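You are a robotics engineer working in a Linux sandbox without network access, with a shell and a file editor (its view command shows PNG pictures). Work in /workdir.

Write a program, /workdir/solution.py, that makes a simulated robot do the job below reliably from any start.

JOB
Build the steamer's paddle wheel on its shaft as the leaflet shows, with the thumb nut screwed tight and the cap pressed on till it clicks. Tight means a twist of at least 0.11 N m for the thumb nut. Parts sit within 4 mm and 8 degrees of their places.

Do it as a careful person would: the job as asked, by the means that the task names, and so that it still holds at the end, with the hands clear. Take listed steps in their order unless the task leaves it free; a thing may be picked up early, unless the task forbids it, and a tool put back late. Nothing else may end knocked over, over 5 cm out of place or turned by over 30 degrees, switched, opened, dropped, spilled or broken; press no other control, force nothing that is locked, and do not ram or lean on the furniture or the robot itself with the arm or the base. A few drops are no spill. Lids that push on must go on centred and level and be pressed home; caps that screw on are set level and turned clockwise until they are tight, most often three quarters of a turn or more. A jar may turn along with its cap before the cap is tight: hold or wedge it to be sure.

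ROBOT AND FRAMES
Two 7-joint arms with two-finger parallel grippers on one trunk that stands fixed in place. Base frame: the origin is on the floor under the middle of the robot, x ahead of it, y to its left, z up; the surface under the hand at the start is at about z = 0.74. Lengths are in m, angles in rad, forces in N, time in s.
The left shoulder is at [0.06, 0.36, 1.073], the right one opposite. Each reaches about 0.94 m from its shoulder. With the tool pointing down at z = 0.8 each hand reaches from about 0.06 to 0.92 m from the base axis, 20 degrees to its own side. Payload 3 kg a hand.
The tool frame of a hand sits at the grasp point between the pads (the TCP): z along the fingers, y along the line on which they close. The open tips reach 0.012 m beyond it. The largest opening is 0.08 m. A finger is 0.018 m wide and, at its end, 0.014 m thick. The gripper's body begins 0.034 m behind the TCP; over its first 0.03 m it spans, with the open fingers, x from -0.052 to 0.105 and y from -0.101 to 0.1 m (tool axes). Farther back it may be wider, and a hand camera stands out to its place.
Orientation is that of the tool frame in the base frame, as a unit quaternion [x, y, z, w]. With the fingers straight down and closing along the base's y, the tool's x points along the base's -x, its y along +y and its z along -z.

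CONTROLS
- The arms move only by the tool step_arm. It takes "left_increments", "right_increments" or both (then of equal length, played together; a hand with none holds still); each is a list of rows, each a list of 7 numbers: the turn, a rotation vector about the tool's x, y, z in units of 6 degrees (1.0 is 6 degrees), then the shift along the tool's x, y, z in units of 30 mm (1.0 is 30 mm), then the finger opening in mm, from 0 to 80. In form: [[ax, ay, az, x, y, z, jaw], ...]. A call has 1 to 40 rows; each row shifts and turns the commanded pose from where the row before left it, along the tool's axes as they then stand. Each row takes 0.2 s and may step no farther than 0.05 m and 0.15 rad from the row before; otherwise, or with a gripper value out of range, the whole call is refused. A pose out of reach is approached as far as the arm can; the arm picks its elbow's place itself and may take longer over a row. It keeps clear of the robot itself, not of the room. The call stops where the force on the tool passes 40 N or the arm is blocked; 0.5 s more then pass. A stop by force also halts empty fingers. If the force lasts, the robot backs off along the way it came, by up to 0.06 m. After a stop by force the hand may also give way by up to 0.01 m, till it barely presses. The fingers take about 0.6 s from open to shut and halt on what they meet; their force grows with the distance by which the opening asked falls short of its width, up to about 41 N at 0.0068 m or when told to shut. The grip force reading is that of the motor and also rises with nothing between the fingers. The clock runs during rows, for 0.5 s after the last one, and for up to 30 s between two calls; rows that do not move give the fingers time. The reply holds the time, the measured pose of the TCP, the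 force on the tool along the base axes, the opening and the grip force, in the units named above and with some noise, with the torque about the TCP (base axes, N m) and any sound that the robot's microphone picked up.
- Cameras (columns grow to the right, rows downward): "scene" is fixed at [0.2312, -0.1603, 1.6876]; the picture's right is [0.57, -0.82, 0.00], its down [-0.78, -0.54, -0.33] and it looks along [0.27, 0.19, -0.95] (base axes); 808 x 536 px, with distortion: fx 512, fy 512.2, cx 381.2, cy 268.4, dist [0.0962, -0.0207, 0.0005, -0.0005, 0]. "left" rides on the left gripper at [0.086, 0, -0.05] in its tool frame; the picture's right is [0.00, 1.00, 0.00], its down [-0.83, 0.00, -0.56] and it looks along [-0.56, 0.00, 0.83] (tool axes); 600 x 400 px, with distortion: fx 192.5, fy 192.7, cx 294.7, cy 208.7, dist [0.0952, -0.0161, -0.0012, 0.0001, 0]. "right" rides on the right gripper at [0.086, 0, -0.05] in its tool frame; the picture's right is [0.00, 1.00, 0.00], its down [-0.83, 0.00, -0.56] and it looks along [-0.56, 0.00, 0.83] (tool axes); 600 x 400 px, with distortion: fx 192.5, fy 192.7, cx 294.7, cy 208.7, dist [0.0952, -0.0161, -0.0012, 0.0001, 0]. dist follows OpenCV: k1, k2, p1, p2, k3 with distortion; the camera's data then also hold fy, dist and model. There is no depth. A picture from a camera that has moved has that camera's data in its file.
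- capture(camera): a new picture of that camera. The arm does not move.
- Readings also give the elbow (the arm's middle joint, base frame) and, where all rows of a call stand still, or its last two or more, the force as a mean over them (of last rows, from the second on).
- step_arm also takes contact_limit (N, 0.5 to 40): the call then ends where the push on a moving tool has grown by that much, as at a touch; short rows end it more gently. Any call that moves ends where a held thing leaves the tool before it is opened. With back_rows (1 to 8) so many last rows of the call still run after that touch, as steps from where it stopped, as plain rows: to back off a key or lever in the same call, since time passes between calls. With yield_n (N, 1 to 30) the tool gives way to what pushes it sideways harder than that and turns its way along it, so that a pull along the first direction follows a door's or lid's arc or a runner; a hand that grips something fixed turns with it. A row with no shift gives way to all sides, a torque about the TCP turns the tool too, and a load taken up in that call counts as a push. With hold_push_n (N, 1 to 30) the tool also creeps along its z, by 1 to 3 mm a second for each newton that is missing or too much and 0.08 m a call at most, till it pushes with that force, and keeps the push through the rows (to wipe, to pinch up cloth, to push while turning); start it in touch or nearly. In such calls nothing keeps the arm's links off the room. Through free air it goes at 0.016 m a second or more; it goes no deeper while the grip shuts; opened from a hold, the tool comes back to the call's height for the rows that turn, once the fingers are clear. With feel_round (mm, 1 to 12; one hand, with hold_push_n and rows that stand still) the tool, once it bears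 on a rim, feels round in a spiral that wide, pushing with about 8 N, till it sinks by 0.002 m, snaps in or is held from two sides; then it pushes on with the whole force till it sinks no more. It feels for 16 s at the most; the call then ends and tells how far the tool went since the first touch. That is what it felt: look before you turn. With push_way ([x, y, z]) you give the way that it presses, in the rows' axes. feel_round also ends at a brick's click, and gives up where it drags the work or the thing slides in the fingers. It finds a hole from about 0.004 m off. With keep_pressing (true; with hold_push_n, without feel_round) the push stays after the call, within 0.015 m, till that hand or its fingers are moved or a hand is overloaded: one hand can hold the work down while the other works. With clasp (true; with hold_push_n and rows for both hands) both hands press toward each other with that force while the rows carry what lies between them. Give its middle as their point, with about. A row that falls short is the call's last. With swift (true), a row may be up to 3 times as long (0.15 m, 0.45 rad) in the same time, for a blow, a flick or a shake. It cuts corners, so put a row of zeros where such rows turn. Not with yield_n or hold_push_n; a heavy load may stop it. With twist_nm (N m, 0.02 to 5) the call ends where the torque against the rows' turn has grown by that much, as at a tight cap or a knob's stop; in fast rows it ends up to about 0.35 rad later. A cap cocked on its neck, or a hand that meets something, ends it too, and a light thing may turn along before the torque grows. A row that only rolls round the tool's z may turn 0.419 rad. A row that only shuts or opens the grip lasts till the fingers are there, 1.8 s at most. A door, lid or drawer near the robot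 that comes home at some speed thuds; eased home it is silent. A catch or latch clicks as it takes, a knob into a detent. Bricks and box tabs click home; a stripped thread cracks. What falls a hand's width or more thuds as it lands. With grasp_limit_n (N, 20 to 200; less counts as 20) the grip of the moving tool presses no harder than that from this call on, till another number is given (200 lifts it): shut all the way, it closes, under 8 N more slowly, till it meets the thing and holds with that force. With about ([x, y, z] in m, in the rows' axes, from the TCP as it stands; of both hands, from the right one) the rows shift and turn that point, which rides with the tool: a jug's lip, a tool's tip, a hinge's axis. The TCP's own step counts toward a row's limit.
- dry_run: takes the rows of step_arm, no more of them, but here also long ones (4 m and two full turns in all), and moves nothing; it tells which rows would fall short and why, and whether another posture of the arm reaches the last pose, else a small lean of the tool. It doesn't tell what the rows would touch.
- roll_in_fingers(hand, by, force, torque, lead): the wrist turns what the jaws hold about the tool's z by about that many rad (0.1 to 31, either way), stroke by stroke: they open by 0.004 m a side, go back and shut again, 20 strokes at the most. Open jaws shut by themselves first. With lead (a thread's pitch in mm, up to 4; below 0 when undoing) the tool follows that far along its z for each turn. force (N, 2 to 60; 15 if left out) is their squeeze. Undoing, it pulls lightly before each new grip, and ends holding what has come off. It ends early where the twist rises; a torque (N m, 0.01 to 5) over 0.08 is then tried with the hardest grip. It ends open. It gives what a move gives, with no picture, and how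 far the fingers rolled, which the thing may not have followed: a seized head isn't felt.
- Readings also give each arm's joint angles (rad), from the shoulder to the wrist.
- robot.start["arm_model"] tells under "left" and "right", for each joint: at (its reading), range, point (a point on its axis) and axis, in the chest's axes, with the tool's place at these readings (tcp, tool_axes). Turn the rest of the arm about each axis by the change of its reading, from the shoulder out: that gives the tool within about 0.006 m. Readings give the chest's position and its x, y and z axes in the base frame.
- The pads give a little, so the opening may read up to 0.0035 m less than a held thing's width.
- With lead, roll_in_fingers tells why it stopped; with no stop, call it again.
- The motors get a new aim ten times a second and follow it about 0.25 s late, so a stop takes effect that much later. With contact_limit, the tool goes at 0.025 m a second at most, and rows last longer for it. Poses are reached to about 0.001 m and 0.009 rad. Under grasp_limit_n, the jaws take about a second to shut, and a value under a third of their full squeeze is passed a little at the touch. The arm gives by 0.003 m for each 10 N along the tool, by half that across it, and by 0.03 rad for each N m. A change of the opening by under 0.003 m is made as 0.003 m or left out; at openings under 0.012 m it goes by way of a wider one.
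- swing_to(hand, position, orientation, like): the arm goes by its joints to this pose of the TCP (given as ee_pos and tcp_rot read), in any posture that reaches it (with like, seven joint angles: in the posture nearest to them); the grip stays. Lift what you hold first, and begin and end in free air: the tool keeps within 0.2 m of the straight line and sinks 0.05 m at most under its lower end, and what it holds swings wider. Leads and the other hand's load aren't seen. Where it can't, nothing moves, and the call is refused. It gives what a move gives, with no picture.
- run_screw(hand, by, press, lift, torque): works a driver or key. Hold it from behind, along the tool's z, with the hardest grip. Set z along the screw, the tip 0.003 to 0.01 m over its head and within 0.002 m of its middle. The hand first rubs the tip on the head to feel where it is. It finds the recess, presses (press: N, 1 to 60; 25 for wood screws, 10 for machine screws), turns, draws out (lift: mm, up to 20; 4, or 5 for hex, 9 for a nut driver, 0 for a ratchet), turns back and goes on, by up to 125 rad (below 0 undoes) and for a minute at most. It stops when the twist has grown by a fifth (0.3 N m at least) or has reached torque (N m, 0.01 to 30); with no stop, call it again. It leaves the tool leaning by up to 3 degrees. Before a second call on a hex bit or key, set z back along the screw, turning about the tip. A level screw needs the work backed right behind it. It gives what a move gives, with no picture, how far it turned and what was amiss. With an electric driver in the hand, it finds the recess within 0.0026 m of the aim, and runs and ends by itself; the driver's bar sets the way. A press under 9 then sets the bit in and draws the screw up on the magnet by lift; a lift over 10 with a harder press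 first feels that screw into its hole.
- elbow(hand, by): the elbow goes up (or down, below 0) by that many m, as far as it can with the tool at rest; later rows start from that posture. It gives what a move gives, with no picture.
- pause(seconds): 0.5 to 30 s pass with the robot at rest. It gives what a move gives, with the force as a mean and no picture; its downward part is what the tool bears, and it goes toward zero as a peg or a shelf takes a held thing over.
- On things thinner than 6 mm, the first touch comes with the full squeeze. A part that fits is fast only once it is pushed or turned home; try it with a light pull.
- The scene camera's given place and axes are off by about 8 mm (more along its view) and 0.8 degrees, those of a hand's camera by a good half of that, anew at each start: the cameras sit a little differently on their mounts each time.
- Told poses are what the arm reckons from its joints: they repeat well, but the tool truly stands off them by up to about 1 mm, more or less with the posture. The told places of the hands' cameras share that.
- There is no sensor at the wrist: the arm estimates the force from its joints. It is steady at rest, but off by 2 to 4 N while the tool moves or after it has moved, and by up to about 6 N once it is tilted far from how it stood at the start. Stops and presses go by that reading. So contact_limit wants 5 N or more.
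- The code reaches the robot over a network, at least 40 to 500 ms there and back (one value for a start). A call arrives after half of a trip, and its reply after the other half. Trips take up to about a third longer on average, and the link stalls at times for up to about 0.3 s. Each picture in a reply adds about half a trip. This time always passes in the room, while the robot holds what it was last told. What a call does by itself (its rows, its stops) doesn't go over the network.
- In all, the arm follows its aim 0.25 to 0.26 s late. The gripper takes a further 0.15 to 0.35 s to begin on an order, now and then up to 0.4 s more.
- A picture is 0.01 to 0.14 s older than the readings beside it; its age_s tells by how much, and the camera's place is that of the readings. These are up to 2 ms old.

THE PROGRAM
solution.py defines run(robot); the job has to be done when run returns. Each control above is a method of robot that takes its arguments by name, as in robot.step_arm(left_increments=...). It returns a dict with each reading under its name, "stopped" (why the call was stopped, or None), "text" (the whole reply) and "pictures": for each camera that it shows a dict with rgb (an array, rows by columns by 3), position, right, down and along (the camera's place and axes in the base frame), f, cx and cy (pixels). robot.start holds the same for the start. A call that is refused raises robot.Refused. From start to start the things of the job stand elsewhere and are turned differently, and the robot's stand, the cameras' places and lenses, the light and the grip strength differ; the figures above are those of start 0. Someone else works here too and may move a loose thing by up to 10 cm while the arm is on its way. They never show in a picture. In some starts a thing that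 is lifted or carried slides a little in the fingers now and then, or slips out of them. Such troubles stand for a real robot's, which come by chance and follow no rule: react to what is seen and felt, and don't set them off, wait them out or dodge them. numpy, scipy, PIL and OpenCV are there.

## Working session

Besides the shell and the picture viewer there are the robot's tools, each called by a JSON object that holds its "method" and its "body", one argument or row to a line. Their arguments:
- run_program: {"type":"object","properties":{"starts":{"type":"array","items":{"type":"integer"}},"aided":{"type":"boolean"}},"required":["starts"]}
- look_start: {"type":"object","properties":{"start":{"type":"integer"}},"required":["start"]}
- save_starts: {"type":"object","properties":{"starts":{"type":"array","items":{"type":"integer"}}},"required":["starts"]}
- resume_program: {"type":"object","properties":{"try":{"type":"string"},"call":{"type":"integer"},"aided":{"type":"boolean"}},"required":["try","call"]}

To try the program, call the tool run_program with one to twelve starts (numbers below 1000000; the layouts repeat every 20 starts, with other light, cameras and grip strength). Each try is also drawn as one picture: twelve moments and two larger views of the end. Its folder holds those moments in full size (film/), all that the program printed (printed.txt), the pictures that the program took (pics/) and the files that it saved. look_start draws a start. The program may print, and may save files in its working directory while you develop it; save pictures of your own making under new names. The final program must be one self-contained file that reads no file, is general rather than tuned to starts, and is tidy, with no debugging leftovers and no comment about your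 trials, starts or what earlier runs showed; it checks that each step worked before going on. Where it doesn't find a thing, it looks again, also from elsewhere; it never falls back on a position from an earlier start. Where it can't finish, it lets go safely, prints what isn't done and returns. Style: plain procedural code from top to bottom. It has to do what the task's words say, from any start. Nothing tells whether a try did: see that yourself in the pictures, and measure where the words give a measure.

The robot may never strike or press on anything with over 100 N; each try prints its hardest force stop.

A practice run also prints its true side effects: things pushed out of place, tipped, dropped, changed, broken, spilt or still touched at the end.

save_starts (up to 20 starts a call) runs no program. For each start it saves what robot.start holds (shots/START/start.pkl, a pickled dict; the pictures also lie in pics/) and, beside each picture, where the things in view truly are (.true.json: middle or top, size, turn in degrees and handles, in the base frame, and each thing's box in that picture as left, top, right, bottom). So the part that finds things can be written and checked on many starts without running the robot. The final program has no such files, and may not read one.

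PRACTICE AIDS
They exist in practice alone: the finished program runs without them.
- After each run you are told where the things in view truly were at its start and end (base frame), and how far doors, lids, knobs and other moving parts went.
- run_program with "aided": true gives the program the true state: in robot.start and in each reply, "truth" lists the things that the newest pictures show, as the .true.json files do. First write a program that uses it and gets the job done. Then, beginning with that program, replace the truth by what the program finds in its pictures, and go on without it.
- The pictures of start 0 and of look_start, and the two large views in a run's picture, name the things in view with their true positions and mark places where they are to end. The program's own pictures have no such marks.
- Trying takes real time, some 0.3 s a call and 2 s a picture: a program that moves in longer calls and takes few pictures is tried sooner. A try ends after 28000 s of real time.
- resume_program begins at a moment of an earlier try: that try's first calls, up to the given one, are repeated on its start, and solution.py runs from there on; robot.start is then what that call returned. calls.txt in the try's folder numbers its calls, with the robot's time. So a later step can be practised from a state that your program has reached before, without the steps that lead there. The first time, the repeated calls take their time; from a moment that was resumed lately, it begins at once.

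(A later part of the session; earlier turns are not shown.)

```bash
cd /workdir/w; cat p3_move.py p4_plan.py p5_find.py
```

```text
# ---------------------------------------------------------------- the arms

ARM = {}
BOARD_Z = 0.749
HANDS = ("left", "right")
SIDE = {"left": 1, "right": -1}


class Unfinished(Exception):
    """A step of the job cannot be done."""


class Setback(Exception):
    """Something is not as expected; the step can be tried again."""


def wake(robot):
    start = robot.start
    chest = frame(start["chest position"])
    ARM.update(robot=robot, reading=start)
    for hand in HANDS:
        model = start["arm_model"][hand]
        rest = frame(model["tcp"])
        rest[:3, :3] = Rotation.from_matrix(np.array(model["tool_axes"]).T).as_matrix()
        ARM[hand] = {"aim": tool_of(hand), "jaw": 80.0, "rest": chest @ rest, "at": np.array(model["at"]),
                     "range": np.array(model["range"]), "axis": unit(np.array(model["axis"])),
                     "point": apply(chest, model["point"]), "load": None, "ground": BOARD_Z}


def other_hand(hand):
    return HANDS[hand == "left"]


def tool_of(hand):
    pose = frame(ARM["reading"][hand + "_ee_pos"])
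    pose[:3, :3] = Rotation.from_quat(ARM["reading"][hand + "_tcp_rot"]).as_matrix()
    return pose


def gap_of(hand):
    return ARM["reading"][hand + "_finger_gap"]


def pointing(p, yaw, lean=0.0):
    """A tool pose, fingers down, facing along yaw with the camera behind; lean lowers the camera's side."""
    return frame(p, yaw) @ twist([0, 0, 0, 0, np.pi - lean, 0])


def forward(hand, angles):
    """The tool's pose at these joint angles, and the direction and place of each joint's axis."""
    arm = ARM[hand]
    turns = Rotation.from_rotvec(arm["axis"] * (angles - arm["at"])[:, None]).as_matrix()
    pose, link, axes, points = np.eye(4), np.eye(4), [], []
    for turn, axis, point in zip(turns, arm["axis"], arm["point"]):
        axes.append(pose[:3, :3] @ axis)
        points.append(apply(pose, point))
        link[:3, :3], link[:3, 3] = turn, point - turn @ point
        pose = pose @ link
    return pose @ arm["rest"], np.array(axes), np.array(points)


def posture(hand, goal):
    """Joint angles that reach the goal with the elbow up and well within their ranges, or None."""
    arm = ARM[hand]
    low, high = arm["range"].T
    offset = goal[:3, 3] - arm["point"][0]
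    angles = np.array([np.arctan2(offset[1], offset[0]) * arm["axis"][0, 2], 0.3, 0, 1.9, 0, 0.9, 0])
    pose, axes, _ = forward(hand, angles)
    roll = untwist(inv(pose) @ frame() @ np.block([[goal[:3, :3], pose[:3, 3:]], [np.zeros(3), 1]]))[5]
    angles[6] = roll * np.sign(axes[6] @ pose[:3, 2])
    moving = [0, 1, 3, 4, 5, 6]
    for _ in range(40):
        pose, axes, points = forward(hand, angles)
        miss = np.r_[goal[:3, 3] - pose[:3, 3], Rotation.from_matrix(goal[:3, :3] @ pose[:3, :3].T).as_rotvec()]
        if np.abs(miss).max() < 5e-4:
            middle = (low[6] + high[6]) / 2
            angles[6] = middle + wrap(angles[6] - middle)
            spare = np.where(np.arange(7) == 3, 0.05, 0.15)
            within = (angles > low + spare).all() and (angles < high - spare).all()
            return angles if within and angles[3] > 0.75 else None
        rates = np.c_[np.cross(axes, pose[:3, 3] - points), axes][moving].T
        change = rates.T @ np.linalg.solve(rates @ rates.T + 1e-4 * np.eye(6), miss)
        angles[moving] += change / max(1, np.abs(change).max() / 0.4)
    return None


def strain(angles):
    """How awkward a posture is: stretched or folded, or with the wrist nearly straight or rolled far."""
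    excess = [3 * (1.3 - angles[3]), 8 * (angles[3] - 2.75), 2 * (0.45 - angles[5])]
    return (np.maximum(excess, 0) ** 2).sum() + 0.3 * angles[4] ** 2 + 0.03 * (angles[6] + np.pi / 4) ** 2


def call(control, hand, **options):
    """Runs one of the robot's own routines; the hand's aim is afterwards where it stands."""
    ARM["reading"] = reply = getattr(ARM["robot"], control)(hand=hand, **options)
    ARM[hand]["aim"] = tool_of(hand)
    return reply


def glide(hand, goal=None, jaw=None, pace=0.035, rest=0, **options):
    """Moves the tool along a straight line. Returns why it was stopped, or None."""
    arm = ARM[hand]
    start = arm["aim"]
    goal = start if goal is None else goal
    arm["jaw"] = arm["jaw"] if jaw is None else float(jaw)
    turn, shift = untwist(inv(start) @ goal)[3:], goal[:3, 3] - start[:3, 3]
    count = min(40 - rest, int(max(np.linalg.norm(shift) / pace, np.linalg.norm(turn) / 0.12)) + 1)
    rows = []
    for n in range(count):
        axes = start[:3, :3] @ Rotation.from_rotvec(turn * n / count).as_matrix()
        rows.append([*(turn / count / (6 * DEG)), *(axes.T @ shift / count / 0.03), arm["jaw"]])
    rows = [[float(x) for x in row] for row in rows] + [[0] * 6 + [arm["jaw"]]] * rest
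    ARM["reading"] = reply = ARM["robot"].step_arm(**{hand + "_increments": rows}, **options)
    miss = untwist(inv(goal) @ tool_of(hand))
    lost = reply["stopped"] or "hold_push_n" in options or np.abs(miss / np.repeat([3 * MM, 2 * DEG], 3)).max() > 1
    arm["aim"] = tool_of(hand) if lost else goal @ twist(miss * 0.5)
    return reply["stopped"]


def swing(hand, goal, halvings=2):
    """Goes through free air by the joints, into the elbow-up posture; a way that is refused is gone in halves."""
    angles = posture(hand, goal)
    if angles is None:
        raise Setback(f"the {hand} hand cannot reach {np.round(goal[:3, 3], 3)}")
    try:
        call("swing_to", hand, position=goal[:3, 3].tolist(), like=angles.tolist(),
             orientation=Rotation.from_matrix(goal[:3, :3]).as_quat().tolist())
    except ARM["robot"].Refused:
        note("refused", r1(ARM["reading"][hand + "_joint angles"], 1), r1(angles), halvings)  #DEV
        if not halvings:
            raise
        halfway = forward(hand, (ARM["reading"][hand + "_joint angles"] + angles) / 2)[0]
        swing(hand, raised(halfway, max(0, BOARD_Z + 0.3 - halfway[2, 3])), halvings - 1)
        swing(hand, goal, halvings - 1)


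def look(hand):
    """A new picture from the hand's camera, placed by the same readings that the moves go by."""
    view = make_view(hand, ARM["robot"].capture(camera=hand)["pictures"][hand], gap=gap_of(hand))
    view["tool"] = view["told"] @ inv(EYE)
    view["tool"][:3, 3] = tool_of(hand)[:3, 3]
    view["told"] = view["tool"] @ EYE
    return view


def viewpoint(target, distance, yaw, lean):
    """The tool pose from which the hand's camera has the target in the middle of its picture."""
    pose = pointing((0, 0, 0), yaw, lean)
    eye = pose @ EYE
    pose[:3, 3] = np.asarray(target) - distance * eye[:3, 2] - eye[:3, 3]
    return pose


# ---------------------------------------------------------------- room for the hand

FREE_Z = BOARD_Z + 0.18
WORLD = {}
BODY = [(-32, 32, -102, 102, -100, -34), (-52, 0, -30, 30, -100, -36), (30, 110, -26, 26, -85, -33),
        (-55, 55, -55, 55, -200, -100), (-95, 95, -95, 95, -300, -200)]
LEAFLET = np.array([(0.55 * h - 0.006, y, h) for h in np.arange(0, 0.27, 0.012) for y in span(0.26, 0.012)])


def hand_boxes(jaw):
    """The low and high corners of the boxes that hold the hand, in the tool's frame."""
    finger = [(-9, 9, jaw / 2, jaw / 2 + 15, -10, 12), (-11, 11, jaw / 2, jaw / 2 + 27, -36, -10)]
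    boxes = np.array(BODY + finger + [(x0, x1, -y1, -y0, z0, z1) for x0, x1, y0, y1, z0, z1 in finger]) * MM
    return boxes[:, 0::2], boxes[:, 1::2]


def built(kind):
    """The seats on the stand that hold a part of this kind."""
    return [seat for other, seat in WORLD["built"] if other == kind]


def others(*things):
    """The shape and pose of all else that is known to stand about."""
    return [(SHAPES[t["kind"]], t["pose"]) for t in WORLD["things"]
            if not t["hand"] and not any(t is thing for thing in things)]


def thinned(points):
    return points[np.unique(np.round(points / (4 * MM)), axis=0, return_index=True)[1]]


def obstacles(*but):
    """Points on and within everything that stands on the board, and on the leaflet behind it."""
    clouds = [apply(pose, model["point"] * (1, share, 1)) for model, pose in others(*but) for share in (1, 0.33)]
    return thinned(np.vstack(clouds + [apply(WORLD["leaflet"], LEAFLET)]))


def room(pose, jaw, points):
    """How far the hand at this pose is from the nearest of the points and the wall, and its body from the board."""
    low, high = hand_boxes(jaw)
    local = apply(inv(pose), points)
    local = local[(np.abs(local[:, :2]) < 0.15).all(1), None]
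    gaps = np.linalg.norm(np.maximum(np.maximum(low - local, local - high), 0), axis=2)
    lowest = pose[2, 3] + np.minimum(low * pose[2, :3], high * pose[2, :3]).sum(1)
    leftmost = pose[1, 3] + np.maximum(low * pose[1, :3], high * pose[1, :3]).sum(1)
    return min(gaps.min(initial=0.04), lowest[:len(BODY)].min() - BOARD_Z, WORLD["wall"] - leftmost.max())


def forearm_clear(hand, angles, points):
    """Whether the forearm's lower end, which stands out toward the other arm, keeps clear of the points."""
    _, axes, joints = forward(hand, angles)
    middles = joints[5] + SIDE[hand] * lattice((0, 0.06, 0.12), (0, -0.04, -0.078), 0) @ axes[4:]
    return cdist(middles, points).min() > 0.063


def cramp(pose, jaw, points):
    """How badly the hand lacks room at this pose."""
    clear = room(pose, jaw, points)
    return (max(0, 0.018 - clear) / 0.007) ** 2 if clear > 2.5 * MM else np.inf


def berth(hand):
    """Where a hand waits; the left one keeps off the wall that stands beyond that end of the board."""
    return pointing((0.37, WORLD["wall"] - 0.13 if hand == "left" else -0.48, 1.05), 0)


def effort(hand, pose, jaw, points):
    """How bad a pose is to work at; infinite where it is out of reach or has no room."""
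    tight = cramp(pose, jaw, points)
    angles = posture(hand, pose) if np.isfinite(tight) else None
    above = raised(pose, max(0.04, FREE_Z + 0.06 - pose[2, 3]))
    if angles is None or not forearm_clear(hand, angles, points) or posture(hand, above) is None:
        return np.inf
    apart = np.linalg.norm((apply(pose, (0, 0, -0.25)) - berth(other_hand(hand))[:3, 3])[:2])
    return strain(angles) + tight + (max(0, 0.27 - apart) / 0.02) ** 2


def hanging(hand, pose):
    """How far the hand and its load reach below the TCP."""
    load = ARM[hand]["load"]
    points = np.array([[0, 0, 0.015], [0.11, 0, -0.033]])
    if load:
        points = np.vstack([points, apply(load["pose"], SHAPES[load["kind"]]["point"])])
    return -(points @ pose[2, :3]).min()


def travel(hand, goal, jaw=None):
    """Goes up, across in the free air over the board, and down to the goal."""
    start, leaflet, route = ARM[hand]["aim"], apply(WORLD["leaflet"], LEAFLET), None
    for extra in np.arange(0, 0.1, 0.015):
        ends = [raised(p, max(0, FREE_Z + extra + hanging(hand, p) - p[2, 3])) for p in (start, goal)]
        first, last = (posture(hand, p) for p in ends)
        if last is None:
            continue
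        route = ends
        if first is None:
            break
        way = [forward(hand, first + t * (last - first))[0] for t in np.linspace(0.1, 0.9, 7)]
        if all(p[2, 3] - hanging(hand, p) > FREE_Z - 0.004 and room(p, 80, leaflet) > 0.005 for p in way):
            break
    if route is None:
        raise Setback(f"the {hand} hand cannot reach {np.round(goal[:3, 3], 3)}")
    if route[0][2, 3] > start[2, 3] + 2 * MM:
        glide(hand, route[0], pace=0.045)
    swing(hand, route[1])
    if glide(hand, goal, jaw, contact_limit=12):
        raise Setback("the hand met something on its way down")


def take_turn(hand):
    """Parks the other hand out of this one's way."""
    ARM["busy"], other = hand, other_hand(hand)
    if np.linalg.norm((tool_of(other) - berth(other))[:3, 3]) > 0.02:
        travel(other, berth(other))


# ---------------------------------------------------------------- finding the things

# For each kind of part: heights and radius of the discs that it fills (mm), and its colour against the wood's
# as logarithms of the brightness, of red over green and of blue over green, each with its spread.
LOOKS = {"wheel": ((12,), 45, (-0.4, -0.15, 0.33), (0.45, 0.15, 0.2)),
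         "rim": ((4,), 67, (-0.9, 0.9, 0.2), (0.6, 0.4, 0.25)),
         "sleeve": ((6, 22, 38), 11, (-2, 0.2, 0.2), (0.6, 0.3, 0.3)),
         "paddle": ((), 0, (-0.7, 0.42, -0.3), (0.9, 0.2, 0.25)),
         "pulley": ((11,), 22, (0.4, -0.17, 0.37), (0.35, 0.12, 0.15)),
         "nut": ((11,), 13, (-0.2, 0.17, -0.85), (0.7, 0.2, 0.33)),
         "collar": ((8,), 11, (0.4, -0.14, 0.32), (0.35, 0.12, 0.15)),
         "cap": ((8,), 8, (-1.6, 0.15, 0.2), (0.7, 0.25, 0.25))}
ANGULAR = ("wheel", "rim", "paddle", "pulley")


def level_grid(x, y):
    return np.dstack(np.meshgrid(x, y, indexing="ij"))


def plan_view(views, grid, z):
    """The views' colours on a level grid; NaN where a view does not show it."""
    points = np.dstack([grid, np.full(grid.shape[:2], z)])
    colours = []
    for view in views:
        uv = pixels(view, points)
        shown = (uv > 2).all(2) & (uv + 3 < view["rgb"].shape[1::-1]).all(2)
        colours.append(np.where(shown[..., None], np.maximum(sample(view["smooth"], uv), 0) + 2, np.nan))
    return np.array(colours)


def wood_of(views):
    """The board's colour in each view."""
    board = WORLD["board"]["pose"]
    on_board = level_grid(span(0.14, 0.01), span(0.3, 0.01)) @ board[:2, :2].T + board[:2, 3]
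    return np.nanmedian(plan_view(views, on_board, BOARD_Z), (1, 2), keepdims=True)


def tone(colours, wood):
    """Colours against the wood's, in the terms of LOOKS."""
    red, green, blue = np.moveaxis(np.log(colours / wood), -1, 0)
    return np.stack([green, red - green, blue - green], -1)


def likeness(tones, colour, spread):
    return np.exp(-0.5 * (((tones - colour) / spread) ** 2).sum(-1))


def mean_shown(layers):
    return np.nansum(layers, 0) / np.maximum(np.isfinite(layers).sum(0), 1)


def best_place(image, grid, yaws, pattern):
    """The pose on a plan view at which a pattern, a function of its own coordinates, agrees best with it."""
    step, guesses = grid[1, 0, 0] - grid[0, 0, 0], []
    for yaw in yaws:
        own = level_grid(span(0.3, step), span(0.4, step)) @ frame(yaw=yaw)[:2, :2]
        score = cv2.filter2D(image, -1, pattern(own), borderType=cv2.BORDER_CONSTANT)
        guesses.append((score.max(), *grid.reshape(-1, 2)[score.argmax()], yaw))
    _, x, y, yaw = max(guesses)
    return frame((x, y, BOARD_Z), yaw)


def find_board(views):
    """The wooden board: the oblong that is warmer in colour than the table round it."""
    def framed_oblong(own):
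        outside = (np.abs(own) - [0.15, 0.31]).max(2)
        return np.sign(-outside) * (outside < 0.04)

    grid = level_grid(np.arange(0.25, 0.95, 0.004), np.arange(-0.55, 0.6, 0.004))
    colours = plan_view(views, grid, BOARD_Z)
    warmth = np.log(colours[..., :2].mean(3) / colours[..., 2])
    wood = np.nansum(np.sign(warmth - np.nanpercentile(warmth, 25, axis=(1, 2), keepdims=True) - 0.25), 0)
    board = item("board", best_place(wood, grid, span(24, 1.5) * DEG, framed_oblong), (5, 5, 0.3, 0, 0, 2))
    fit(views, [board], reaches=(14, 10, 6), mount=(4, 0.5))
    MOUNT.clear()
    return board


def find_leaflet(views):
    """The leaflet's foot: the long straight edge behind the board where the table's grey turns to white."""
    board = WORLD["board"]["pose"]
    grid = level_grid(np.arange(0.03, 0.4, 0.002), span(0.42, 0.002)) + board[:2, 3]
    light = mean_shown(np.maximum(tone(plan_view(views, grid, BOARD_Z - 6 * MM), wood_of(views))[..., 0], -0.6))
    light[(grid - board[:2, 3]) @ board[:2, 0] < 0.155] = np.median(light)
    return best_place(light, grid, yaw_of(board) + span(16, 0.5) * DEG,
                      lambda own: np.sign(own[..., 0]) * (np.abs(own) < [0.008, 0.21]).all(2))


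def view_from(hand, target, distance, yaw, lean):
    """A view of the target from the reachable place that is nearest to the one asked for."""
    points, inward = obstacles(), unit((ARM[hand]["point"][0] - target) * (1, 1, 0))
    for short in (0, 0.06, 0.12, 0.18):
        poses = [(viewpoint(target + short * inward, distance, yaw + turn, lean), turn) for turn in span(180, 15) * DEG]
        costs = [effort(hand, pose, 80, points) + 3 * abs(turn) for pose, turn in poses]
        if np.isfinite(min(costs)):
            break
    travel(hand, poses[np.argmin(costs)][0], jaw=80)
    return look(hand)


def tour(turn=0):
    """Views of the whole board from each empty hand, each from a side turned by so many degrees from the usual."""
    views = []
    for hand in ("right", "left"):
        if not ARM[hand]["load"]:
            take_turn(hand)
            for x, y, yaw, lean in ((0.04, 0.17, 0, -22), (0, 0.05, 70, -5), (-0.02, 0.17, 150, -15)):
                target = apply(WORLD["board"]["pose"], (x, y * SIDE[hand], 0))
                views.append(view_from(hand, target, 0.29, -(yaw + turn) * SIDE[hand] * DEG, lean * DEG))
    return views


def calibrate(views, board):
    """Finds how each camera sits on its hand, from the open fingertips and from the board with its racked paddles."""
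    for hand in HANDS:
        pads, MOUNT[hand] = item("pads", frame(), hand=hand), np.eye(4)
        search([view for view in views if view["hand"] == hand], pads, span(15, 1), span(12, 1), span(18, 1))
        MOUNT[hand] = inv(pads["pose"] @ EYE) @ EYE
    note("seed", [sm(EYE @ MOUNT[h] @ inv(EYE))[:3] for h in HANDS])  #DEV
    board["kind"] = "board"
    fit(views, [board], reaches=(14, 10, 6, 4), mount=(0.3, 0.5), slack=(0.4, 0.03))
    board["kind"], pads = "kit", item("pads", frame(), (0,) * 6, "each")
    for reaches in ((5, 4, 3), (2, 2, 1.5)):
        board["pose"][2, 3] = BOARD_Z
        fit(views, [board, pads], reaches=reaches, mount=(2, 0.5), slack=(0.5, 0.05))
    note("calibrated", r1([board["match"], pads["match"]], 100))  #DEV
    return board["match"] > 0.6 and pads["match"] > 0.8


def standing(thing, hand):
    """Readies for a fit a thing that stands on the board, whose height each arm reckons a little differently."""
    thing["pose"][2, 3] = ARM[hand]["ground"]
    return loosen(thing, 2, 2, 0.4, 0, 0, 2 * (thing["kind"] in ANGULAR))


def loose_things():
    return [thing for thing in WORLD["things"] if thing["kind"] in LOOKS and not thing["hand"]]


def likely_spots(thing, views):
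    """The places on the board that have the thing's colour and size and are not taken by another, best first."""
    heights, radius, colour, spread = LOOKS[thing["kind"]]
    if thing["kind"] == "wheel" and built("rim"):
        heights, radius, colour, spread = (built("rim")[-1][2, 3] / MM + 4,), *LOOKS["rim"][1:]
    step, board = 1.5 * MM, WORLD["board"]["pose"]
    grid = level_grid(span(0.3, step), span(0.42, step)) + board[:2, 3]
    away = np.linalg.norm(level_grid(*[span((radius + 7) * MM, step)] * 2), axis=2) / MM
    disc, ring = away < radius - 1, (away > radius + 1.5) & (away < radius + 7)
    plans = [tone(plan_view(views, grid, BOARD_Z + height * MM), wood_of(views)) for height in heights]
    like = np.mean([mean_shown(likeness(plan, colour, spread)) for plan in plans], 0)
    score = cv2.filter2D(like, -1, disc / disc.sum() - ring / ring.sum())
    score[(np.abs((grid - board[:2, 3]) @ board[:2, :2]) > [0.17, 0.33]).any(2)] = 0
    for other in loose_things():
        if other is not thing:
            score[np.linalg.norm(grid - other["pose"][:2, 3], axis=2)
                  < 0.8 * (LOOKS[thing["kind"]][1] + LOOKS[other["kind"]][1]) * MM] = 0
    spots = []
    while score.max() > 0.08 and len(spots) < 3:
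        spots.append((score.max(), grid.reshape(-1, 2)[score.argmax()]))
        score[np.linalg.norm(grid - spots[-1][1], axis=2) < 1.5 * radius * MM] = 0
    return spots


def settle(thing, views, blocks):
    """Finds the exact place and turn of a thing that stands near its pose. Tells whether the views bear it out."""
    kind, hand = thing["kind"], views[-1]["hand"]
    spoked = kind == "rim" or (kind == "wheel" and built("rim"))
    search(views, standing(thing, hand), span(5, 1), span(5, 1), yaw=span(21, 3) if spoked else (0,), blocks=blocks)
    fit(views, [standing(thing, hand)], blocks, reaches=(3, 2))
    if kind == "rim" or (kind in ANGULAR and not spoked):
        search(views, thing, yaw=(0, 45) if spoked else np.arange(0, 90, 7.5), blocks=blocks, within=7.5)
    fit(views, [standing(thing, hand)], blocks, reaches=(2, 1.5))
    standing(thing, hand)
    return thing["match"] > 0.55


def locate(thing, views):
    """Puts the thing where the views show its like standing. Tells whether they show one."""
    best, last_seen = 0, [(0.05, thing["pose"][:2, 3])] if thing["pose"][2, 3] else []
    for like, spot in likely_spots(thing, views) + last_seen:
        part = item(thing["kind"], frame((*spot, BOARD_Z), yaw_of(thing["pose"])))
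        if settle(part, views, others(thing)) and like * part["match"] > best:
            best, thing["pose"] = like * part["match"], part["pose"]
    return best > 0


def locate_all(things, views=()):
    """Finds where these things stand, looking again from other sides for any that are not seen. Returns the views."""
    for _ in range(4):
        if not views:
            WORLD["tours"] += 1
            views = tour(wrap(50 * WORLD["tours"], 130))
        things = [thing for thing in things if not locate(thing, views)]
        if not things:
            return views
        views = ()
    raise Unfinished(f"the {things[0]['kind']} is nowhere to be seen")


def survey():
    """Looks the board over with both hands, and finds how their cameras sit and where the leaflet stands."""
    views = []
    for hand in sorted(HANDS, key=lambda h: SIDE[h] * tool_of(h)[1, 3]):
        travel(hand, viewpoint((0.62, 0.03 + 0.25 * SIDE[hand], BOARD_Z), 0.4, 0, -22 * DEG))
        views.append(look(hand))
    board = WORLD["board"] = find_board(views)
    WORLD.update(leaflet=board["pose"] @ frame((0.15, 0, 0)), wall=board["pose"][1, 3] + 0.535)
    for turn in (0, 35, -35):
        views += tour(turn)
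        if calibrate(views, board):
            break
    else:
        raise Unfinished("the board and the fingertips are not seen clearly")
    WORLD["leaflet"] = find_leaflet(views)
    WORLD["things"] = [dict(item(kind, board["pose"] @ place), place=place) for kind, place in FITTINGS]
    return views


def sight_rack(views, paddle):
    """Places a racked paddle by the racks and all the paddles in them, as one seen edge on tells too little."""
    fittings = [thing for thing in WORLD["things"] if "place" in thing and not thing["hand"]]
    SHAPES["kit"] = joined([("board", frame())] + [(thing["kind"], thing["place"]) for thing in fittings])
    kit = item("kit", WORLD["board"]["pose"], (1.5, 1.5, 1, 0, 0, 0.3))
    fit(views, [kit], others(*fittings))
    paddle["pose"] = kit["pose"] @ paddle["place"]
    fit(views, [loosen(paddle, 0, 0.3, 0, 0, 0, 0)], others(paddle), reaches=(2, 1.5))
    return paddle["match"] > 0.55


def sight(views, thing, held=(), reach=4, turn=6):
    """Finds a thing anew in close views, along with what the hand holds. Tells whether it is there."""
    hand, blocks = views[-1]["hand"], others(thing)
    if "place" in thing:
        return sight_rack(views, thing)
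    if thing["fallen"]:
        other = other_hand(hand)
        blocks += hand_blocks({"tool": tool_of(other), "gap": gap_of(other)})
        fit(views, [loosen(thing, *[1.5] * 3, *[2 * bool(reach)] * 3)], blocks, slack=(0.3, 0.03))
        return thing["match"] > (0.45 if reach else 0.3)
    if reach:
        in_hand = [(SHAPES[part["kind"]], placed(part, views[-1])) for part in held]
        search(views[-1:], standing(thing, hand), span(reach, 1), span(reach, 1),
               yaw=span(turn * (thing["kind"] in ANGULAR), 1.5), blocks=blocks + in_hand)
    fit(views, [standing(thing, hand), *held], blocks, reaches=(4, 2.5, 1.5, 1.5) if reach else (2, 1.5))
    found = thing["match"] > (0.42 if not reach or (thing["kind"] == "wheel" and not built("rim")) else 0.58)
    if found and thing["kind"] in ("rim", "wheel"):
        ARM[hand]["ground"] = np.clip(thing["pose"][2, 3], BOARD_Z - 2 * MM, BOARD_Z + 2 * MM)
    standing(thing, hand)
    return found
```

```bash
cd /workdir/w; cat p6_lost.py; sed -n 1,330p p7_job.py
```

```text
# ---------------------------------------------------------------- finding a part that has fallen

RANDOM = np.random.default_rng(0)
TWO_ENDED = ("paddle", "sleeve", "pulley", "collar")
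# For each round of the random search: how many poses are kept, how far they are varied (mm), and the blur (pixels).
ROUNDS = 2 * [(500, 6, 3)] + 2 * [(250, 5, 2.5)] + 2 * [(120, 4, 2)] + 2 * [(60, 3, 1.5)] + 2 * [(30, 2, 1)]
ROUNDS += [(12, 1, 0.8)]


def middle_of(kind):
    return np.array([0, 0, SHAPES[kind]["point"][:, 2].max() / 2])


def flipped(kind):
    """The pose that turns a part end for end."""
    return twist([*(2 * middle_of(kind)), np.pi, 0, 0])


def cloud(thing):
    return apply(thing["pose"], SHAPES[thing["kind"]]["point"])


def depth_map(view):
    """For each pixel, how far the camera sees before a known thing or its own hand is in the way."""
    height, width = view["rgb"].shape[:2]
    grid = level_grid(np.arange(0.5, height, 2), np.arange(0.5, width, 2))[..., ::-1]
    rays = cv2.undistortPoints(grid.reshape(-1, 1, 2), view["lens"], view["dist"])[:, 0]
    camera, shares = camera_of(view), np.zeros(len(rays))
    far = apply(camera, np.c_[rays, np.ones(len(rays))])
    for some in batches(len(rays), 2000):
        shares[some] = np.max([cover(*block, camera[:3, 3], far[some]) for block in others() + hand_blocks(view)], 0)
    return cv2.resize(1 - shares.reshape(grid.shape[:2]), (width, height), interpolation=cv2.INTER_NEAREST)


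def clues(view, kind, known):
    """For each pixel its likeness to the kind, its slope products and that likeness's slopes, known things left out."""
    if "depth" not in view:
        view["depth"] = depth_map(view)
    like = likeness(tone(view["smooth"] + 2, wood_of([view])[0]), *LOOKS[kind][2:])
    for thing in known:
        local = apply(inv(camera_of(view)), cloud(thing))
        if thing["kind"] == kind and (local[:, 2] > 0.02).all():
            outline = cv2.convexHull(project(view, local).round().astype(np.int32))
            like = np.minimum(like, cv2.erode(cv2.fillConvexPoly(np.ones_like(like), outline, 0.2), np.ones((3, 3))))
    fresh = np.ones(like.shape)
    fresh[tuple(visible_edges(view, known, apart=0)["uv"].round().astype(int).T[::-1])] = 0
    edges = np.dstack([slope_products(view), *slopes(like)]) * cv2.erode(fresh, np.ones((3, 3)))[..., None]
    return np.dstack([like, edges]).astype(np.float32)


def clues_at(view, image, local):
    """The clues at points in the camera's frame, how near the points are, and whether the picture shows them."""
    uv = (project(view, local) + 0.5).astype(int)
    column, row = np.clip(uv, 0, np.array(image.shape[1::-1]) - 1).T
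    shown = (uv[:, 0] == column) & (uv[:, 1] == row) & (local[:, 2] < view["depth"][row, column] + 2 * MM)
    return image[row, column].T, np.linalg.norm(local, axis=1) ** -3, shown


def agreement(views, images, blur, kind, middles, turns):
    """How well the clues bear out a part at each of many poses, given by its middle and its rotation matrix."""
    model, scores, total = SHAPES[kind], 0, 0
    count = int((60 if len(turns) > 1 else 480) / (1 - 0.9 * model["smooth"].mean()))
    some = np.searchsorted(np.cumsum(model["span"]), (np.arange(count) + 0.5) / count * model["span"].sum())
    point, along, n1, n2 = (model[key][some] for key in ("point", "along", "n1", "n2"))
    point, sense = point - middle_of(kind), np.sign((np.cross(n1, n2) * along).sum(1))
    for view, image in zip(views, images):
        back = inv(camera_of(view))
        axes, origins = back[:3, :3] @ turns, apply(back, middles)
        eye = -np.einsum("nij,ni->nj", axes, origins)
        face1, face2 = (eye @ n.T > (point * n).sum(1) for n in (n1, n2))
        pose, edge = np.nonzero(np.where(model["smooth"][some], face1 != face2, face1 | face2))
        local = (point @ axes.transpose(0, 2, 1))[pose, edge] + origins[pose]
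        run = (along @ axes.transpose(0, 2, 1))[pose, edge]
        dx, dy = unit(run[:, :2] * local[:, 2:] - local[:, :2] * run[:, 2:]).T
        inward = (face1 * sense - face2 * sense)[pose, edge]
        (like, xx, xy, yy, like_x, like_y), worth, shown = clues_at(view, image, local)
        value = 0.15 * like + edge_score(xx, xy, yy, -dy, dx) * (0.5 + like)
        value += 3 * (1 + blur) * inward * (like_x * dy - like_y * dx)
        worth *= np.linalg.norm(np.cross(unit(local), run), axis=1) * np.where(inward, 1, 0.2)
        scores = scores + np.bincount(pose, value * worth * shown, len(turns))
        total = total + np.bincount(pose, worth * np.where(shown, 1, 0.25), len(turns))
    return scores / total


def hunt(kind, views, spots):
    """The likeliest pose of a part that may lie in any way with its middle at one of the spots.

    Random poses are tried, mostly where the views show its colour. The best, with some that stand, lie and are
    upside down always among them, are varied again and again, and at last fitted. A rim looks much the same from
    both sides and seldom turns over, so it needs clearer signs to count as upside down.
    """
    known = [thing for thing in WORLD["things"] if not thing["hand"]] + [item("board", WORLD["board"]["pose"])]
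    sharp = [clues(view, kind, known) for view in views]
    points = SHAPES[kind]["point"] - middle_of(kind)
    size, odds, total, region = np.linalg.norm(points, axis=1).max(), 0, 0, cKDTree(spots)
    for view, image in zip(views, sharp):
        edgy = cv2.blur(image[..., 0], (3, 3)) * np.minimum(np.sqrt(image[..., 1] + image[..., 3]) / 8, 1)
        edgy = cv2.GaussianBlur(edgy, (0, 0), 1 + size / 0.005)
        value, worth, shown = clues_at(view, edgy, apply(inv(camera_of(view)), spots))
        worth *= np.where(shown, 1, 0.1)
        odds, total = odds + np.log(value * shown + 0.02) * worth, total + worth
    odds = np.exp(4 * odds / total)
    middles = spots[RANDOM.choice(len(spots), 50000, p=odds / odds.sum()), None]
    turns = Rotation.random(len(middles), RANDOM).as_matrix()[:, None]
    for count, step, blur in ROUNDS:
        images = [cv2.GaussianBlur(image, (0, 0), blur) for image in sharp]
        middles[..., 2] = np.maximum(middles[..., 2], BOARD_Z - 3 * MM - (turns[..., 2, :] @ points[::23].T).min(2))
        each = middles.reshape(-1, 3), turns.reshape(-1, 3, 3)
        scores = np.concatenate([agreement(views, images, blur, kind, each[0][some], each[1][some])
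                                 for some in batches(len(each[0]), 500)])
        scores = np.where(region.query(middles)[0] < 0.008, scores.reshape(len(turns), -1), -1)
        stance = np.round(turns[:, 0, 2, 2])
        favoured = np.zeros(len(turns))
        for own in (-1, 0, 1):
            favoured[np.argsort(9 * (stance != own) - scores.max(1))[:count // 6]] = 9
        best = np.argsort(-favoured - scores.max(1))[:count]
        best = best, scores.argmax(1)[best]
        change = RANDOM.normal(size=(count, 8000 // count, 6)) * RANDOM.random((count, 8000 // count, 1)) * step * MM
        change[:, 0] = 0
        turned = Rotation.from_rotvec(change[..., 3:].reshape(-1, 3) * 2 / size).as_matrix().reshape(count, -1, 3, 3)
        middles, turns = middles[best][:, None] + change[..., :3], turned @ turns[best][:, None]
    parts = []
    for middle, turn in zip(middles[:, 0], turns[:, 0]):
        pose = frame(middle - turn @ middle_of(kind))
        pose[:3, :3] = turn
        parts.append(item(kind, pose, (3, 3, 3, 10, 10, 10)))
    for part in parts:
        fit([dict(view) for view in views], [part], others(), reaches=(4, 2.5, 1.5), slack=(0.4, 0.04))
        part["middle"] = apply(part["pose"], middle_of(kind))
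        part["score"] = agreement(views, images, blur, kind, part["middle"][None], part["pose"][None, :3, :3])[0]
    DEV["parts"] = parts  #DEV
    doubt = [0.8 if kind == "rim" and part["pose"][2, 2] < 0 else 1 for part in parts]
    return parts[np.argmax(np.array([part["score"] * part["match"] for part in parts]) * doubt)]


def everywhere():
    """Spots on the board, round it and all over the wheel."""
    low = lattice(np.arange(-0.16, 0.2, 0.004), span(0.38, 0.004), np.arange(-0.002, 0.05, 0.004))
    high = lattice(span(0.072, 0.004), span(0.072, 0.004), np.arange(0.05, 0.15, 0.004))
    return np.vstack([apply(WORLD["board"]["pose"], low), apply(WORLD["wheel"]["pose"], high)])


def track_down(thing, views):
    """Finds a part anew, however it lies: each guess from the views is tried in close views from three sides."""
    kind = thing["kind"]
    guesses = [np.r_[spot, BOARD_Z + 0.01] for _, spot in likely_spots(thing, views)] if kind != "paddle" else []
    for attempt in range(10):
        guess = guesses.pop(0) if guesses else hunt(kind, views, everywhere())["middle"]
        hand = HANDS[int(guess[1] < 0)]
        take_turn(hand)
        yaws = (np.array([-110, 0, 110]) + wrap(40 * attempt, 110)) * DEG
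        close = [view_from(hand, guess, 0.15 + middle_of(kind)[2], yaw, -15 * DEG) for yaw in yaws]
        part = hunt(kind, close, guess + lattice(*[span(0.028, 0.004)] * 3))
        note("hunted", kind, r1(guess, 1000), r1(part["middle"], 1000), r1(tilt_of(part["pose"]) / DEG), r1([part["score"], part["match"]], 100), near_truth(part)); keep_hunt(kind, guess, close)  #DEV
        if part["match"] > 0.7 - 0.015 * attempt and part["score"] > 0.48:
            break
        views = views + close
    else:
        raise Unfinished(f"the {kind} is nowhere to be seen")
    pose = part["pose"] @ (flipped(kind) if kind in TWO_ENDED and part["pose"][2, 2] < 0 else np.eye(4))
    if kind not in ("rim", "paddle"):
        pose = pose @ frame(yaw=np.arctan2(pose[2, 1], pose[2, 0]))
        if abs(pose[2, 2]) < 0.4 and abs(part["middle"][2] - BOARD_Z - (GRIP[kind][1] / 2 + 1) * MM) < 4 * MM:
            pose = pose @ twist([*middle_of(kind), 0, -np.arcsin(pose[2, 2]), 0]) @ frame(-middle_of(kind))
    upright = item(kind, frame(pose[:3, 3], yaw_of(pose)))
    stands = (kind != "paddle" and tilt_of(pose) < 12 * DEG and abs(pose[2, 3] - BOARD_Z) < 3.5 * MM
              and settle(upright, close, others()))
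    thing.update(pose=upright["pose"] if stands else pose, fallen=not stands)


def unmoved(thing, views):
    """Whether the views still show the thing where it was."""
    trial = loosen(dict(thing), 0.7, 0.7, 0.7, 0, 0, 0.5)
    fit(views, [trial], others(thing), reaches=(2, 1.5), slack=(0.5, 0.05))
    return trial["match"] > 0.6


# ---------------------------------------------------------------- handling the parts

# For each kind of part: the height of the grip over its foot and its width there (mm), and the turn that repeats it.
GRIP = {"rim": (20, 25, 90), "sleeve": (49, 22, 0), "paddle": (62, 5, 180), "pulley": (14.5, 44, 90),
        "collar": (14, 22, 0), "nut": (17, 26, 0), "cap": (15.5, 16, 0)}
SEAT = {"rim": 26, "sleeve": 44, "top rim": 92, "pulley": 110, "collar": 122, "nut": 132, "cap": 148}
# How low each part's foot is brought before it is let go, and how low it must have come by then.
DEPTH = {"rim": (105, 116), "sleeve": (76, 114), "paddle": (26.8, 28.2), "pulley": (110.5, 116),
         "collar": (122, 135), "nut": (139.5, 143), "cap": (149.5, 152)}
SLOTS = [frame(yaw=n * np.pi / 4) @ frame((48 * MM, 0, 26 * MM)) for n in range(8)]
SHAFT_TIP = 0.157
LEAN = 18 * DEG


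def top_hold(kind, yaw, lean):
    """The tool's pose, in a part's own frame, for the usual grip on its top."""
    return pointing((0, 0, (GRIP[kind][0] + 7 * abs(np.sin(lean))) * MM), yaw, lean)


def top_holds(kind):
    turns = {"paddle": (0, 180), "rim": np.arange(22.5, 360, 45)}.get(kind, np.arange(0, 360, 15))
    leans = {"paddle": [LEAN], "rim": [0]}.get(kind, [0, LEAN, -LEAN])
    return [{"pose": top_hold(kind, turn * DEG, lean), "width": GRIP[kind][1], "aside": False, "cost": lean != leans[0]}
            for turn in turns for lean in leans]


def side_holds(kind):
    """Grips for a part that lies over, with the fingertips just short of its axis; the nearer its top the better."""
    top = 2 * middle_of(kind)[2]
    point, leans = (0, 0, top - min(0.014, 0.3 * top)), np.arange(-90 if kind == "paddle" else -180, 21, 10)
    return [{"pose": pointing(point, turn * DEG, lean * DEG) @ frame((0, 0, -0.0135)), "aside": True, "feel": True,
             "width": 34 if kind == "paddle" and turn % 180 else GRIP[kind][1],
             "cost": 4 + (kind != "paddle") * max(0, -45 - lean) / 4}
            for turn in range(0, 360, 90 if kind == "paddle" else 180) for lean in leans]


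def shaft_holds(part):
    """Grips for a part that hangs on the shaft: from straight above, no lower than the palm can come over its tip."""
    under_tip = WORLD["wheel"]["pose"][2, 3] + SHAFT_TIP - part["pose"][2, 3]
    short = max(0, under_tip - 0.031 - GRIP[part["kind"]][0] * MM)
    return [dict(hold, pose=raised(hold["pose"], short), feel=short > 0, lift=under_tip + 0.005)
            for hold in top_holds(part["kind"]) if not hold["cost"]]


def both_ends(kind, holds):
    """These holds, and the same at the other end of a part whose ends are alike."""
    flip = flipped(kind)
    return holds + [dict(hold, pose=flip @ hold["pose"], flip=flip) for hold in holds if kind in TWO_ENDED]


def grasps(part):
    """The ways to take the part if the wheel were not there, easiest first: effort, hand and hold.

    A fallen part comes first if it lies on the wheel; else it comes last, when there is more room round it.
    """
    kind, points, ways = part["kind"], obstacles(part, WORLD["wheel"]), []
    holds, delay = top_holds(kind), 0
    if part["fallen"]:
        holds = both_ends(kind, holds + (side_holds(kind) if kind != "rim" else []))
        if np.linalg.norm((part["pose"] - WORLD["wheel"]["pose"])[:2, 3]) < 4 * MM and tilt_of(part["pose"]) < 20 * DEG:
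            holds = shaft_holds(part)
        delay = -10 if riding(part) else 10
    for hold in holds:
        pose = part["pose"] @ hold["pose"]
        cost = hold["cost"] + 3 * sum(pose[:3, 0] @ old > 0.8 for old in part.get("tried", ()))
        if part["fallen"]:
            cost += delay + 20 * (1 + pose[2, 2]) + cramp(pose, hold["width"], points)
        usual, weight = ("left" if hold["aside"] else "right", 2) if kind == "paddle" else (ARM["busy"], 0.3)
        for hand in HANDS if pose[2, 2] < -0.7 else ():
            ways.append((cost + weight * (hand != usual) + effort(hand, pose, hold["width"] + 12, points), hand, hold))
    return sorted((way for way in ways if np.isfinite(way[0])), key=lambda way: way[0])


def crowded(pose, points, rimmed):
    """Whether the stand at this pose, with or without a rim on it, would touch any of the points."""
    away = np.linalg.norm(points[:, :2] - pose[:2, 3], axis=1)
    return (away < np.where(rimmed & (points[:, 2] > BOARD_Z + 0.023), 0.071, 0.047)).any()


def best_grasp(parts, ways, points):
    """Of these parts and their ways, the easiest with the wheel where it stands: effort, part, hand and hold."""
    pose, best = WORLD["wheel"]["pose"], (np.inf, None, None, None)
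    if crowded(pose, points, True):
        return best
    wheel = thinned(cloud(WORLD["wheel"]))
    at_wheel = {hand: effort(hand, pointing(apply(pose, (0, 0, SHAFT_TIP + 0.04)), 0), 40, points) for hand in HANDS}
    for part, own in zip(parts, ways):
        local = apply(inv(pose), cloud(part))
        if built("rim") and ((np.linalg.norm(local[:, :2], axis=1) < 0.07) & (local[:, 2] < 0.022)).any():
            continue
        for hard, hand, hold in own:
            if hard + at_wheel[hand] < best[0]:
                tool = part["pose"] @ hold["pose"]
                hard += at_wheel[hand] + cramp(tool, hold["width"] + 12, wheel)
                if hard < best[0] and forearm_clear(hand, posture(hand, tool), wheel):
                    best = hard, part, hand, hold
    return best


def riding(thing):
    """Whether a thing has fallen so that it lies on the wheel or leans on it."""
    return thing["fallen"] and crowded(WORLD["wheel"]["pose"], cloud(thing), bool(built("rim")))


def move_wheel(goal):
    """Lifts the stand a little by its shaft and sets it down at the goal."""
    wheel, points = WORLD["wheel"], obstacles(WORLD["wheel"])
    height, width = (0.143, 26) if built("nut") else (0.147, 7.5)
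    shift, turn = (goal - wheel["pose"])[:3, 3] * (1, 1, 0), wrap(yaw_of(goal) - yaw_of(wheel["pose"]))

    def grip(yaw, share=0.0):
        return pointing(apply(wheel["pose"], (0, 0, height)) + share * shift, yaw + share * turn)

    def cost(hand, yaw):
        efforts = [effort(hand, grip(yaw, share), 40, points) for share in (0, 0.5, 1)]
        if np.isinf(max(efforts)) or abs(posture(hand, grip(yaw, 1))[6] - posture(hand, grip(yaw))[6]) > abs(turn) + 1:
            return np.inf
        return max(efforts) + (hand != ARM["busy"])

    hard, hand, yaw = min((cost(hand, yaw), hand, yaw) for hand in HANDS if not ARM[hand]["load"]
                          for yaw in span(180, 20) * DEG)
    if np.isinf(hard):
        raise Unfinished("the stand cannot be moved")
    note("move wheel", hand, r1(shift, 1000), r1(turn / DEG))  #DEV
    take_turn(hand)
    travel(hand, raised(grip(yaw), 0.045), jaw=width + 14)
    if not sight([look(hand)], wheel):
        raise Setback("the stand is not where it was")
    before = wheel["pose"]
    if glide(hand, grip(yaw), pace=0.01, contact_limit=8):
        raise Setback("the fingers met something at the shaft")
    glide(hand, jaw=0)
    in_hand = inv(tool_of(hand)) @ before
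    blocked = any(crowded(frame(share * shift) @ before, points, False) for share in np.linspace(0.1, 0.9, 9))
    for share, pace in ((0, 0.003), (0.5, 0.008), (1, 0.008)):
        if glide(hand, raised(grip(yaw, share), 0.026 if blocked else 0.007), pace=pace):
            break
    glide(hand, raised(ARM[hand]["aim"], grip(yaw)[2, 3] - ARM[hand]["aim"][2, 3]), pace=0.002)
    glide(hand, jaw=width + 14)
    wheel["pose"] = frame((tool_of(hand) @ in_hand)[:3, 3], yaw_of(tool_of(hand) @ in_hand))
    glide(hand, raised(ARM[hand]["aim"], 0.045), pace=0.02)
    found = sight([look(hand)], wheel)
    WORLD["shifted"] = WORLD["shifted"] + (wheel["pose"] - before)[:3, 3] * (1, 1, 0)
    if not found:
        raise Setback("the stand is not where it was put")


def plan_grasp(parts):
    """The part to take next, and the hand and the hold for it; the stand is shifted first if it is in the way."""
    wheel, board = WORLD["wheel"], inv(WORLD["board"]["pose"])
    points = obstacles(wheel, *filter(riding, loose_things()))
    here, ways = wheel["pose"], [grasps(part) for part in parts]
    least, best = best_grasp(parts, ways, points)[0], here
    bounds = np.maximum(np.abs(apply(board, here[:3, 3])[:2]), (0.12, 0.27))
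    for distance in np.arange(0.015, 0.16, 0.015) if np.isinf(least) or not any(map(riding, parts)) else ():
        bother = 2 + 15 * distance
        for way in circle(distance, 16) if bother < least else ():
            path = [frame((*share * way, 0)) @ here for share in np.linspace(0.1, 1, 10)]
            on_board = (np.abs(apply(board, path[-1][:3, 3])[:2]) < bounds).all()
            if on_board and not any(crowded(pose, points, bool(built("rim"))) for pose in path):
                wheel["pose"] = path[-1]
                hard = best_grasp(parts, ways, points)[0] + bother
                least, best = (hard, path[-1]) if hard < least else (least, best)
    wheel["pose"] = here
    if np.isinf(least):
        raise Unfinished(f"there is no room to take the {parts[0]['kind']}")
    if best is not here:
        move_wheel(best)
    hard, *grasp = best_grasp(parts, ways, points)
    if np.isinf(hard):
        raise Setback("the stand is still in the way")
    note("grasp", parts[0]["kind"], grasp[1], r1(hard), grasp[2]["aside"], grasp[2]["width"], sm(grasp[0]["pose"] @ grasp[2]["pose"] @ twist([0, 0, 0, 0, np.pi, 0])))  #DEV
    return grasp


def seat_pose(seat, turn=0.0):
    return WORLD["wheel"]["pose"] @ seat @ frame(yaw=turn)


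def next_slot(hand, wanted):
    """Which of the wanted slots the hand reaches best; the stand is turned if it reaches none of them well."""
    points = obstacles(WORLD["wheel"])
    efforts = np.array([effort(hand, seat_pose(slot) @ top_hold("paddle", np.pi, LEAN), 17, points) for slot in SLOTS])
    easy = efforts < efforts.min() + 1
    if not easy.any():
        raise Unfinished("the rim's slots cannot be reached")
    steps = 0
    if not easy[wanted].any():
        steps = max(range(-3, 5), key=lambda k: (np.roll(easy, -k)[wanted].sum(), -abs(k)))
        move_wheel(WORLD["wheel"]["pose"] @ frame(yaw=steps * np.pi / 4))
    return SLOTS[min(wanted, key=lambda n: efforts[(n + steps) % 8])]


def holding(part):
    """Whether the fingers are still as far apart as the part is wide."""
    return -3.5 < gap_of(part["hand"]) / MM - part["hold"]["width"] < 1.5


def take(part, hand, hold):
    """Steers the open fingers round the part by pictures and shuts them. Returns its pose in the hand."""
    kind, axis = part["kind"], hold["pose"][2, :3]
    back = -np.sign(axis[2]) * axis if abs(axis[2]) > 0.9 else np.array([0, 0, -1.0])

    def short(distance):
        return part["pose"] @ hold["pose"] @ frame(distance * back)

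    travel(hand, short(0.05), jaw=hold["width"] + 12)
    views = [look(hand)]
    if not sight(views, part):
        raise Setback(f"the {kind} is not where it was")
    met = glide(hand, short(0.018), contact_limit=8) or glide(hand, short(0), pace=0.005, contact_limit=8)
    if not met and hold.get("feel") and glide(hand, short(-0.008), pace=0.001, contact_limit=5):
        glide(hand, ARM[hand]["aim"] @ frame(0.7 * MM * back))
    if met or not sight(views + [look(hand)], part, reach=0):
        glide(hand, ARM[hand]["aim"] @ frame(0.05 * back), pace=0.015)
        raise Setback(f"the fingers did not come round the {kind}")
    glide(hand, jaw=0)
    grip = inv(tool_of(hand)) @ part["pose"] @ hold.get("flip", np.eye(4))
    grip[1, 3] -= apply(grip, (0, 0, apply(inv(grip), (0, 0, 0.005))[2]))[1]
    return grip


def pick(part, hand, hold):
    """Lifts the part from where it is."""
    part.setdefault("tried", []).append((part["pose"] @ hold["pose"])[:3, 0])
    take_turn(hand)
    grip = take(part, hand, hold)
    part.update(pose=grip, grip=grip, hand=hand, hold=hold)
    ARM[hand]["load"] = part
    if holding(part):
        glide(hand, raised(ARM[hand]["aim"], hold.get("lift", 0.012)), pace=0.005)
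    if not holding(part):
        raise Setback(f"the {part['kind']} is not in the fingers")


def hand_over(part):
    """Passes a paddle that is held from its side to the other hand, which takes its free end in the usual way."""
    giver, taker, points = part["hand"], other_hand(part["hand"]), obstacles()
    given = inv(part["pose"])
    hold = max(both_ends("paddle", top_holds("paddle")),
               key=lambda hold: np.linalg.norm(apply(hold["pose"], EYE[:3, 3]) - apply(given, (0, 0, -0.07))))
    waiting = hold["pose"] @ frame((0, 0, -0.12))

    def cost(pose):
        upward = max((pose @ given)[2, 2], (pose @ waiting)[2, 2]) > 0.2
        if upward or (pose @ (waiting - given))[1, 3] * SIDE[taker] < 0.07:
            return np.inf
        return effort(giver, pose @ given, 40, points) + sum(
            effort(taker, pose @ way, 40, points) for way in (hold["pose"], waiting))

    meeting = min((twist([0.5, 0, 1.05, *turn]) for turn in Rotation.random(1500, RANDOM).as_rotvec()), key=cost)
    note("meet", r1(cost(meeting)), r1((meeting @ given)[:3, 2], 10), r1((meeting @ waiting)[:3, 2], 10))  #DEV
    if np.isinf(cost(meeting)):
        raise Setback("the hands cannot meet")
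    travel(giver, meeting @ given)
    if not holding(part):
        raise Setback("the paddle has left the fingers")
    offered = dict(part, pose=tool_of(giver) @ part["pose"], hand=None)
    travel(taker, offered["pose"] @ waiting)
    grip = take(offered, taker, hold)
    if not holding({"hand": taker, "hold": hold}):
        raise Setback("the other hand did not get the paddle")
    glide(giver, jaw=part["hold"]["width"] + 14)
    part.update(pose=grip, grip=grip, hand=taker, hold=hold)
    ARM[giver]["load"], ARM[taker]["load"] = None, part
    glide(giver, ARM[giver]["aim"] @ frame((0, 0, -0.08)), pace=0.02)


def plan_seat(part, seat):
    """The turn about its own axis at which the held part is best brought to its seat."""
    if part["kind"] == "paddle":
        return np.pi * (part["pose"][0, 0] < 0)
    points = obstacles(WORLD["wheel"])
    over = frame((0, 0, max(seat[2, 3], 0.1)))
    return min(np.arange(0, 360, GRIP[part["kind"]][2] or 15) * DEG,
               key=lambda turn: effort(part["hand"], seat_pose(over, turn) @ inv(part["pose"]), 40, points))


def foot_height(part):
    """How high the held part's foot is over the stand's."""
    return (inv(WORLD["wheel"]["pose"]) @ tool_of(part["hand"]) @ part["pose"])[2, 3]


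def slip_of(part, views):
    """How far the held part has slid (mm) and turned (degrees) in the fingers. Drops views from before a slide."""
    slides, turns = np.arange(-13, 3.1, 0.5), span(12 * (part["kind"] == "rim"), 1.5)
    before, now = (search([view], dict(part, pose=part["grip"]), z=slides, yaw=turns, level=True)
                   for view in views[-2:])
    row, column = np.unravel_index((now + np.maximum(before, before.max() - 0.08)).argmax(), now.shape)
    if before[row, column] < before.max() - 0.08:
        del views[:-1]
    return slides[column], turns[row]


def aim_at_wheel(part, views):
    """Adds a view of the wheel and the held part, and corrects the places of both; the part may have slid down."""
    if not holding(part):
        raise Setback(f"the {part['kind']} has left the fingers")
    views.append(look(part["hand"]))
    slide, turn = slip_of(part, views) if len(views) > 1 else (0, 0)
    slid = abs(slide) > 1.4 or turn != 0
    part["pose"] = part["grip"] @ frame((0, 0, slid * slide * MM), turn * DEG)
    if slid: note("slide", slide, turn, len(views))  #DEV
    if part["kind"] == "paddle" and (slid or part["fallen"]):
        loosen(part, 1.5, 0.2, 1, 0.3, 1.5, 1)
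    else:
        loosen(part, 0.2, 0.2, 0.2 + slid, 0.3, 0.15 + slid, 1 * (part["kind"] in ANGULAR))
    if not sight(views[-2:], WORLD["wheel"], [part], reach=4 * (len(views) == 1)):
        raise Setback("the stand is not where it was")


def let_go(hand, rise=0.04):
    part = ARM[hand]["load"]
    glide(hand, jaw=min(80, gap_of(hand) / MM + 13))
    part.update(pose=tool_of(hand) @ part["pose"], hand=None)
    ARM[hand]["load"] = None
    glide(hand, raised(ARM[hand]["aim"], rise), pace=0.02)


def set_down(hand):
    """Sets the hand's load on a clear spot of the board, as nearly upright as there is room for the hand to lean."""
    part, points = ARM[hand]["load"], obstacles()
    upright = wrap(np.arctan2(-part["pose"][0, 2], -part["pose"][2, 2]) + np.pi / 2) - np.pi / 2
    for lean in np.clip(upright, -60 * DEG, LEAN) * np.linspace(1, 0, 25):
        level = pointing((0, 0, 0), 0, lean)
        level = raised(level, BOARD_Z + hanging(hand, level))
        if room(level, 0, points) > 3 * MM:
            break
```

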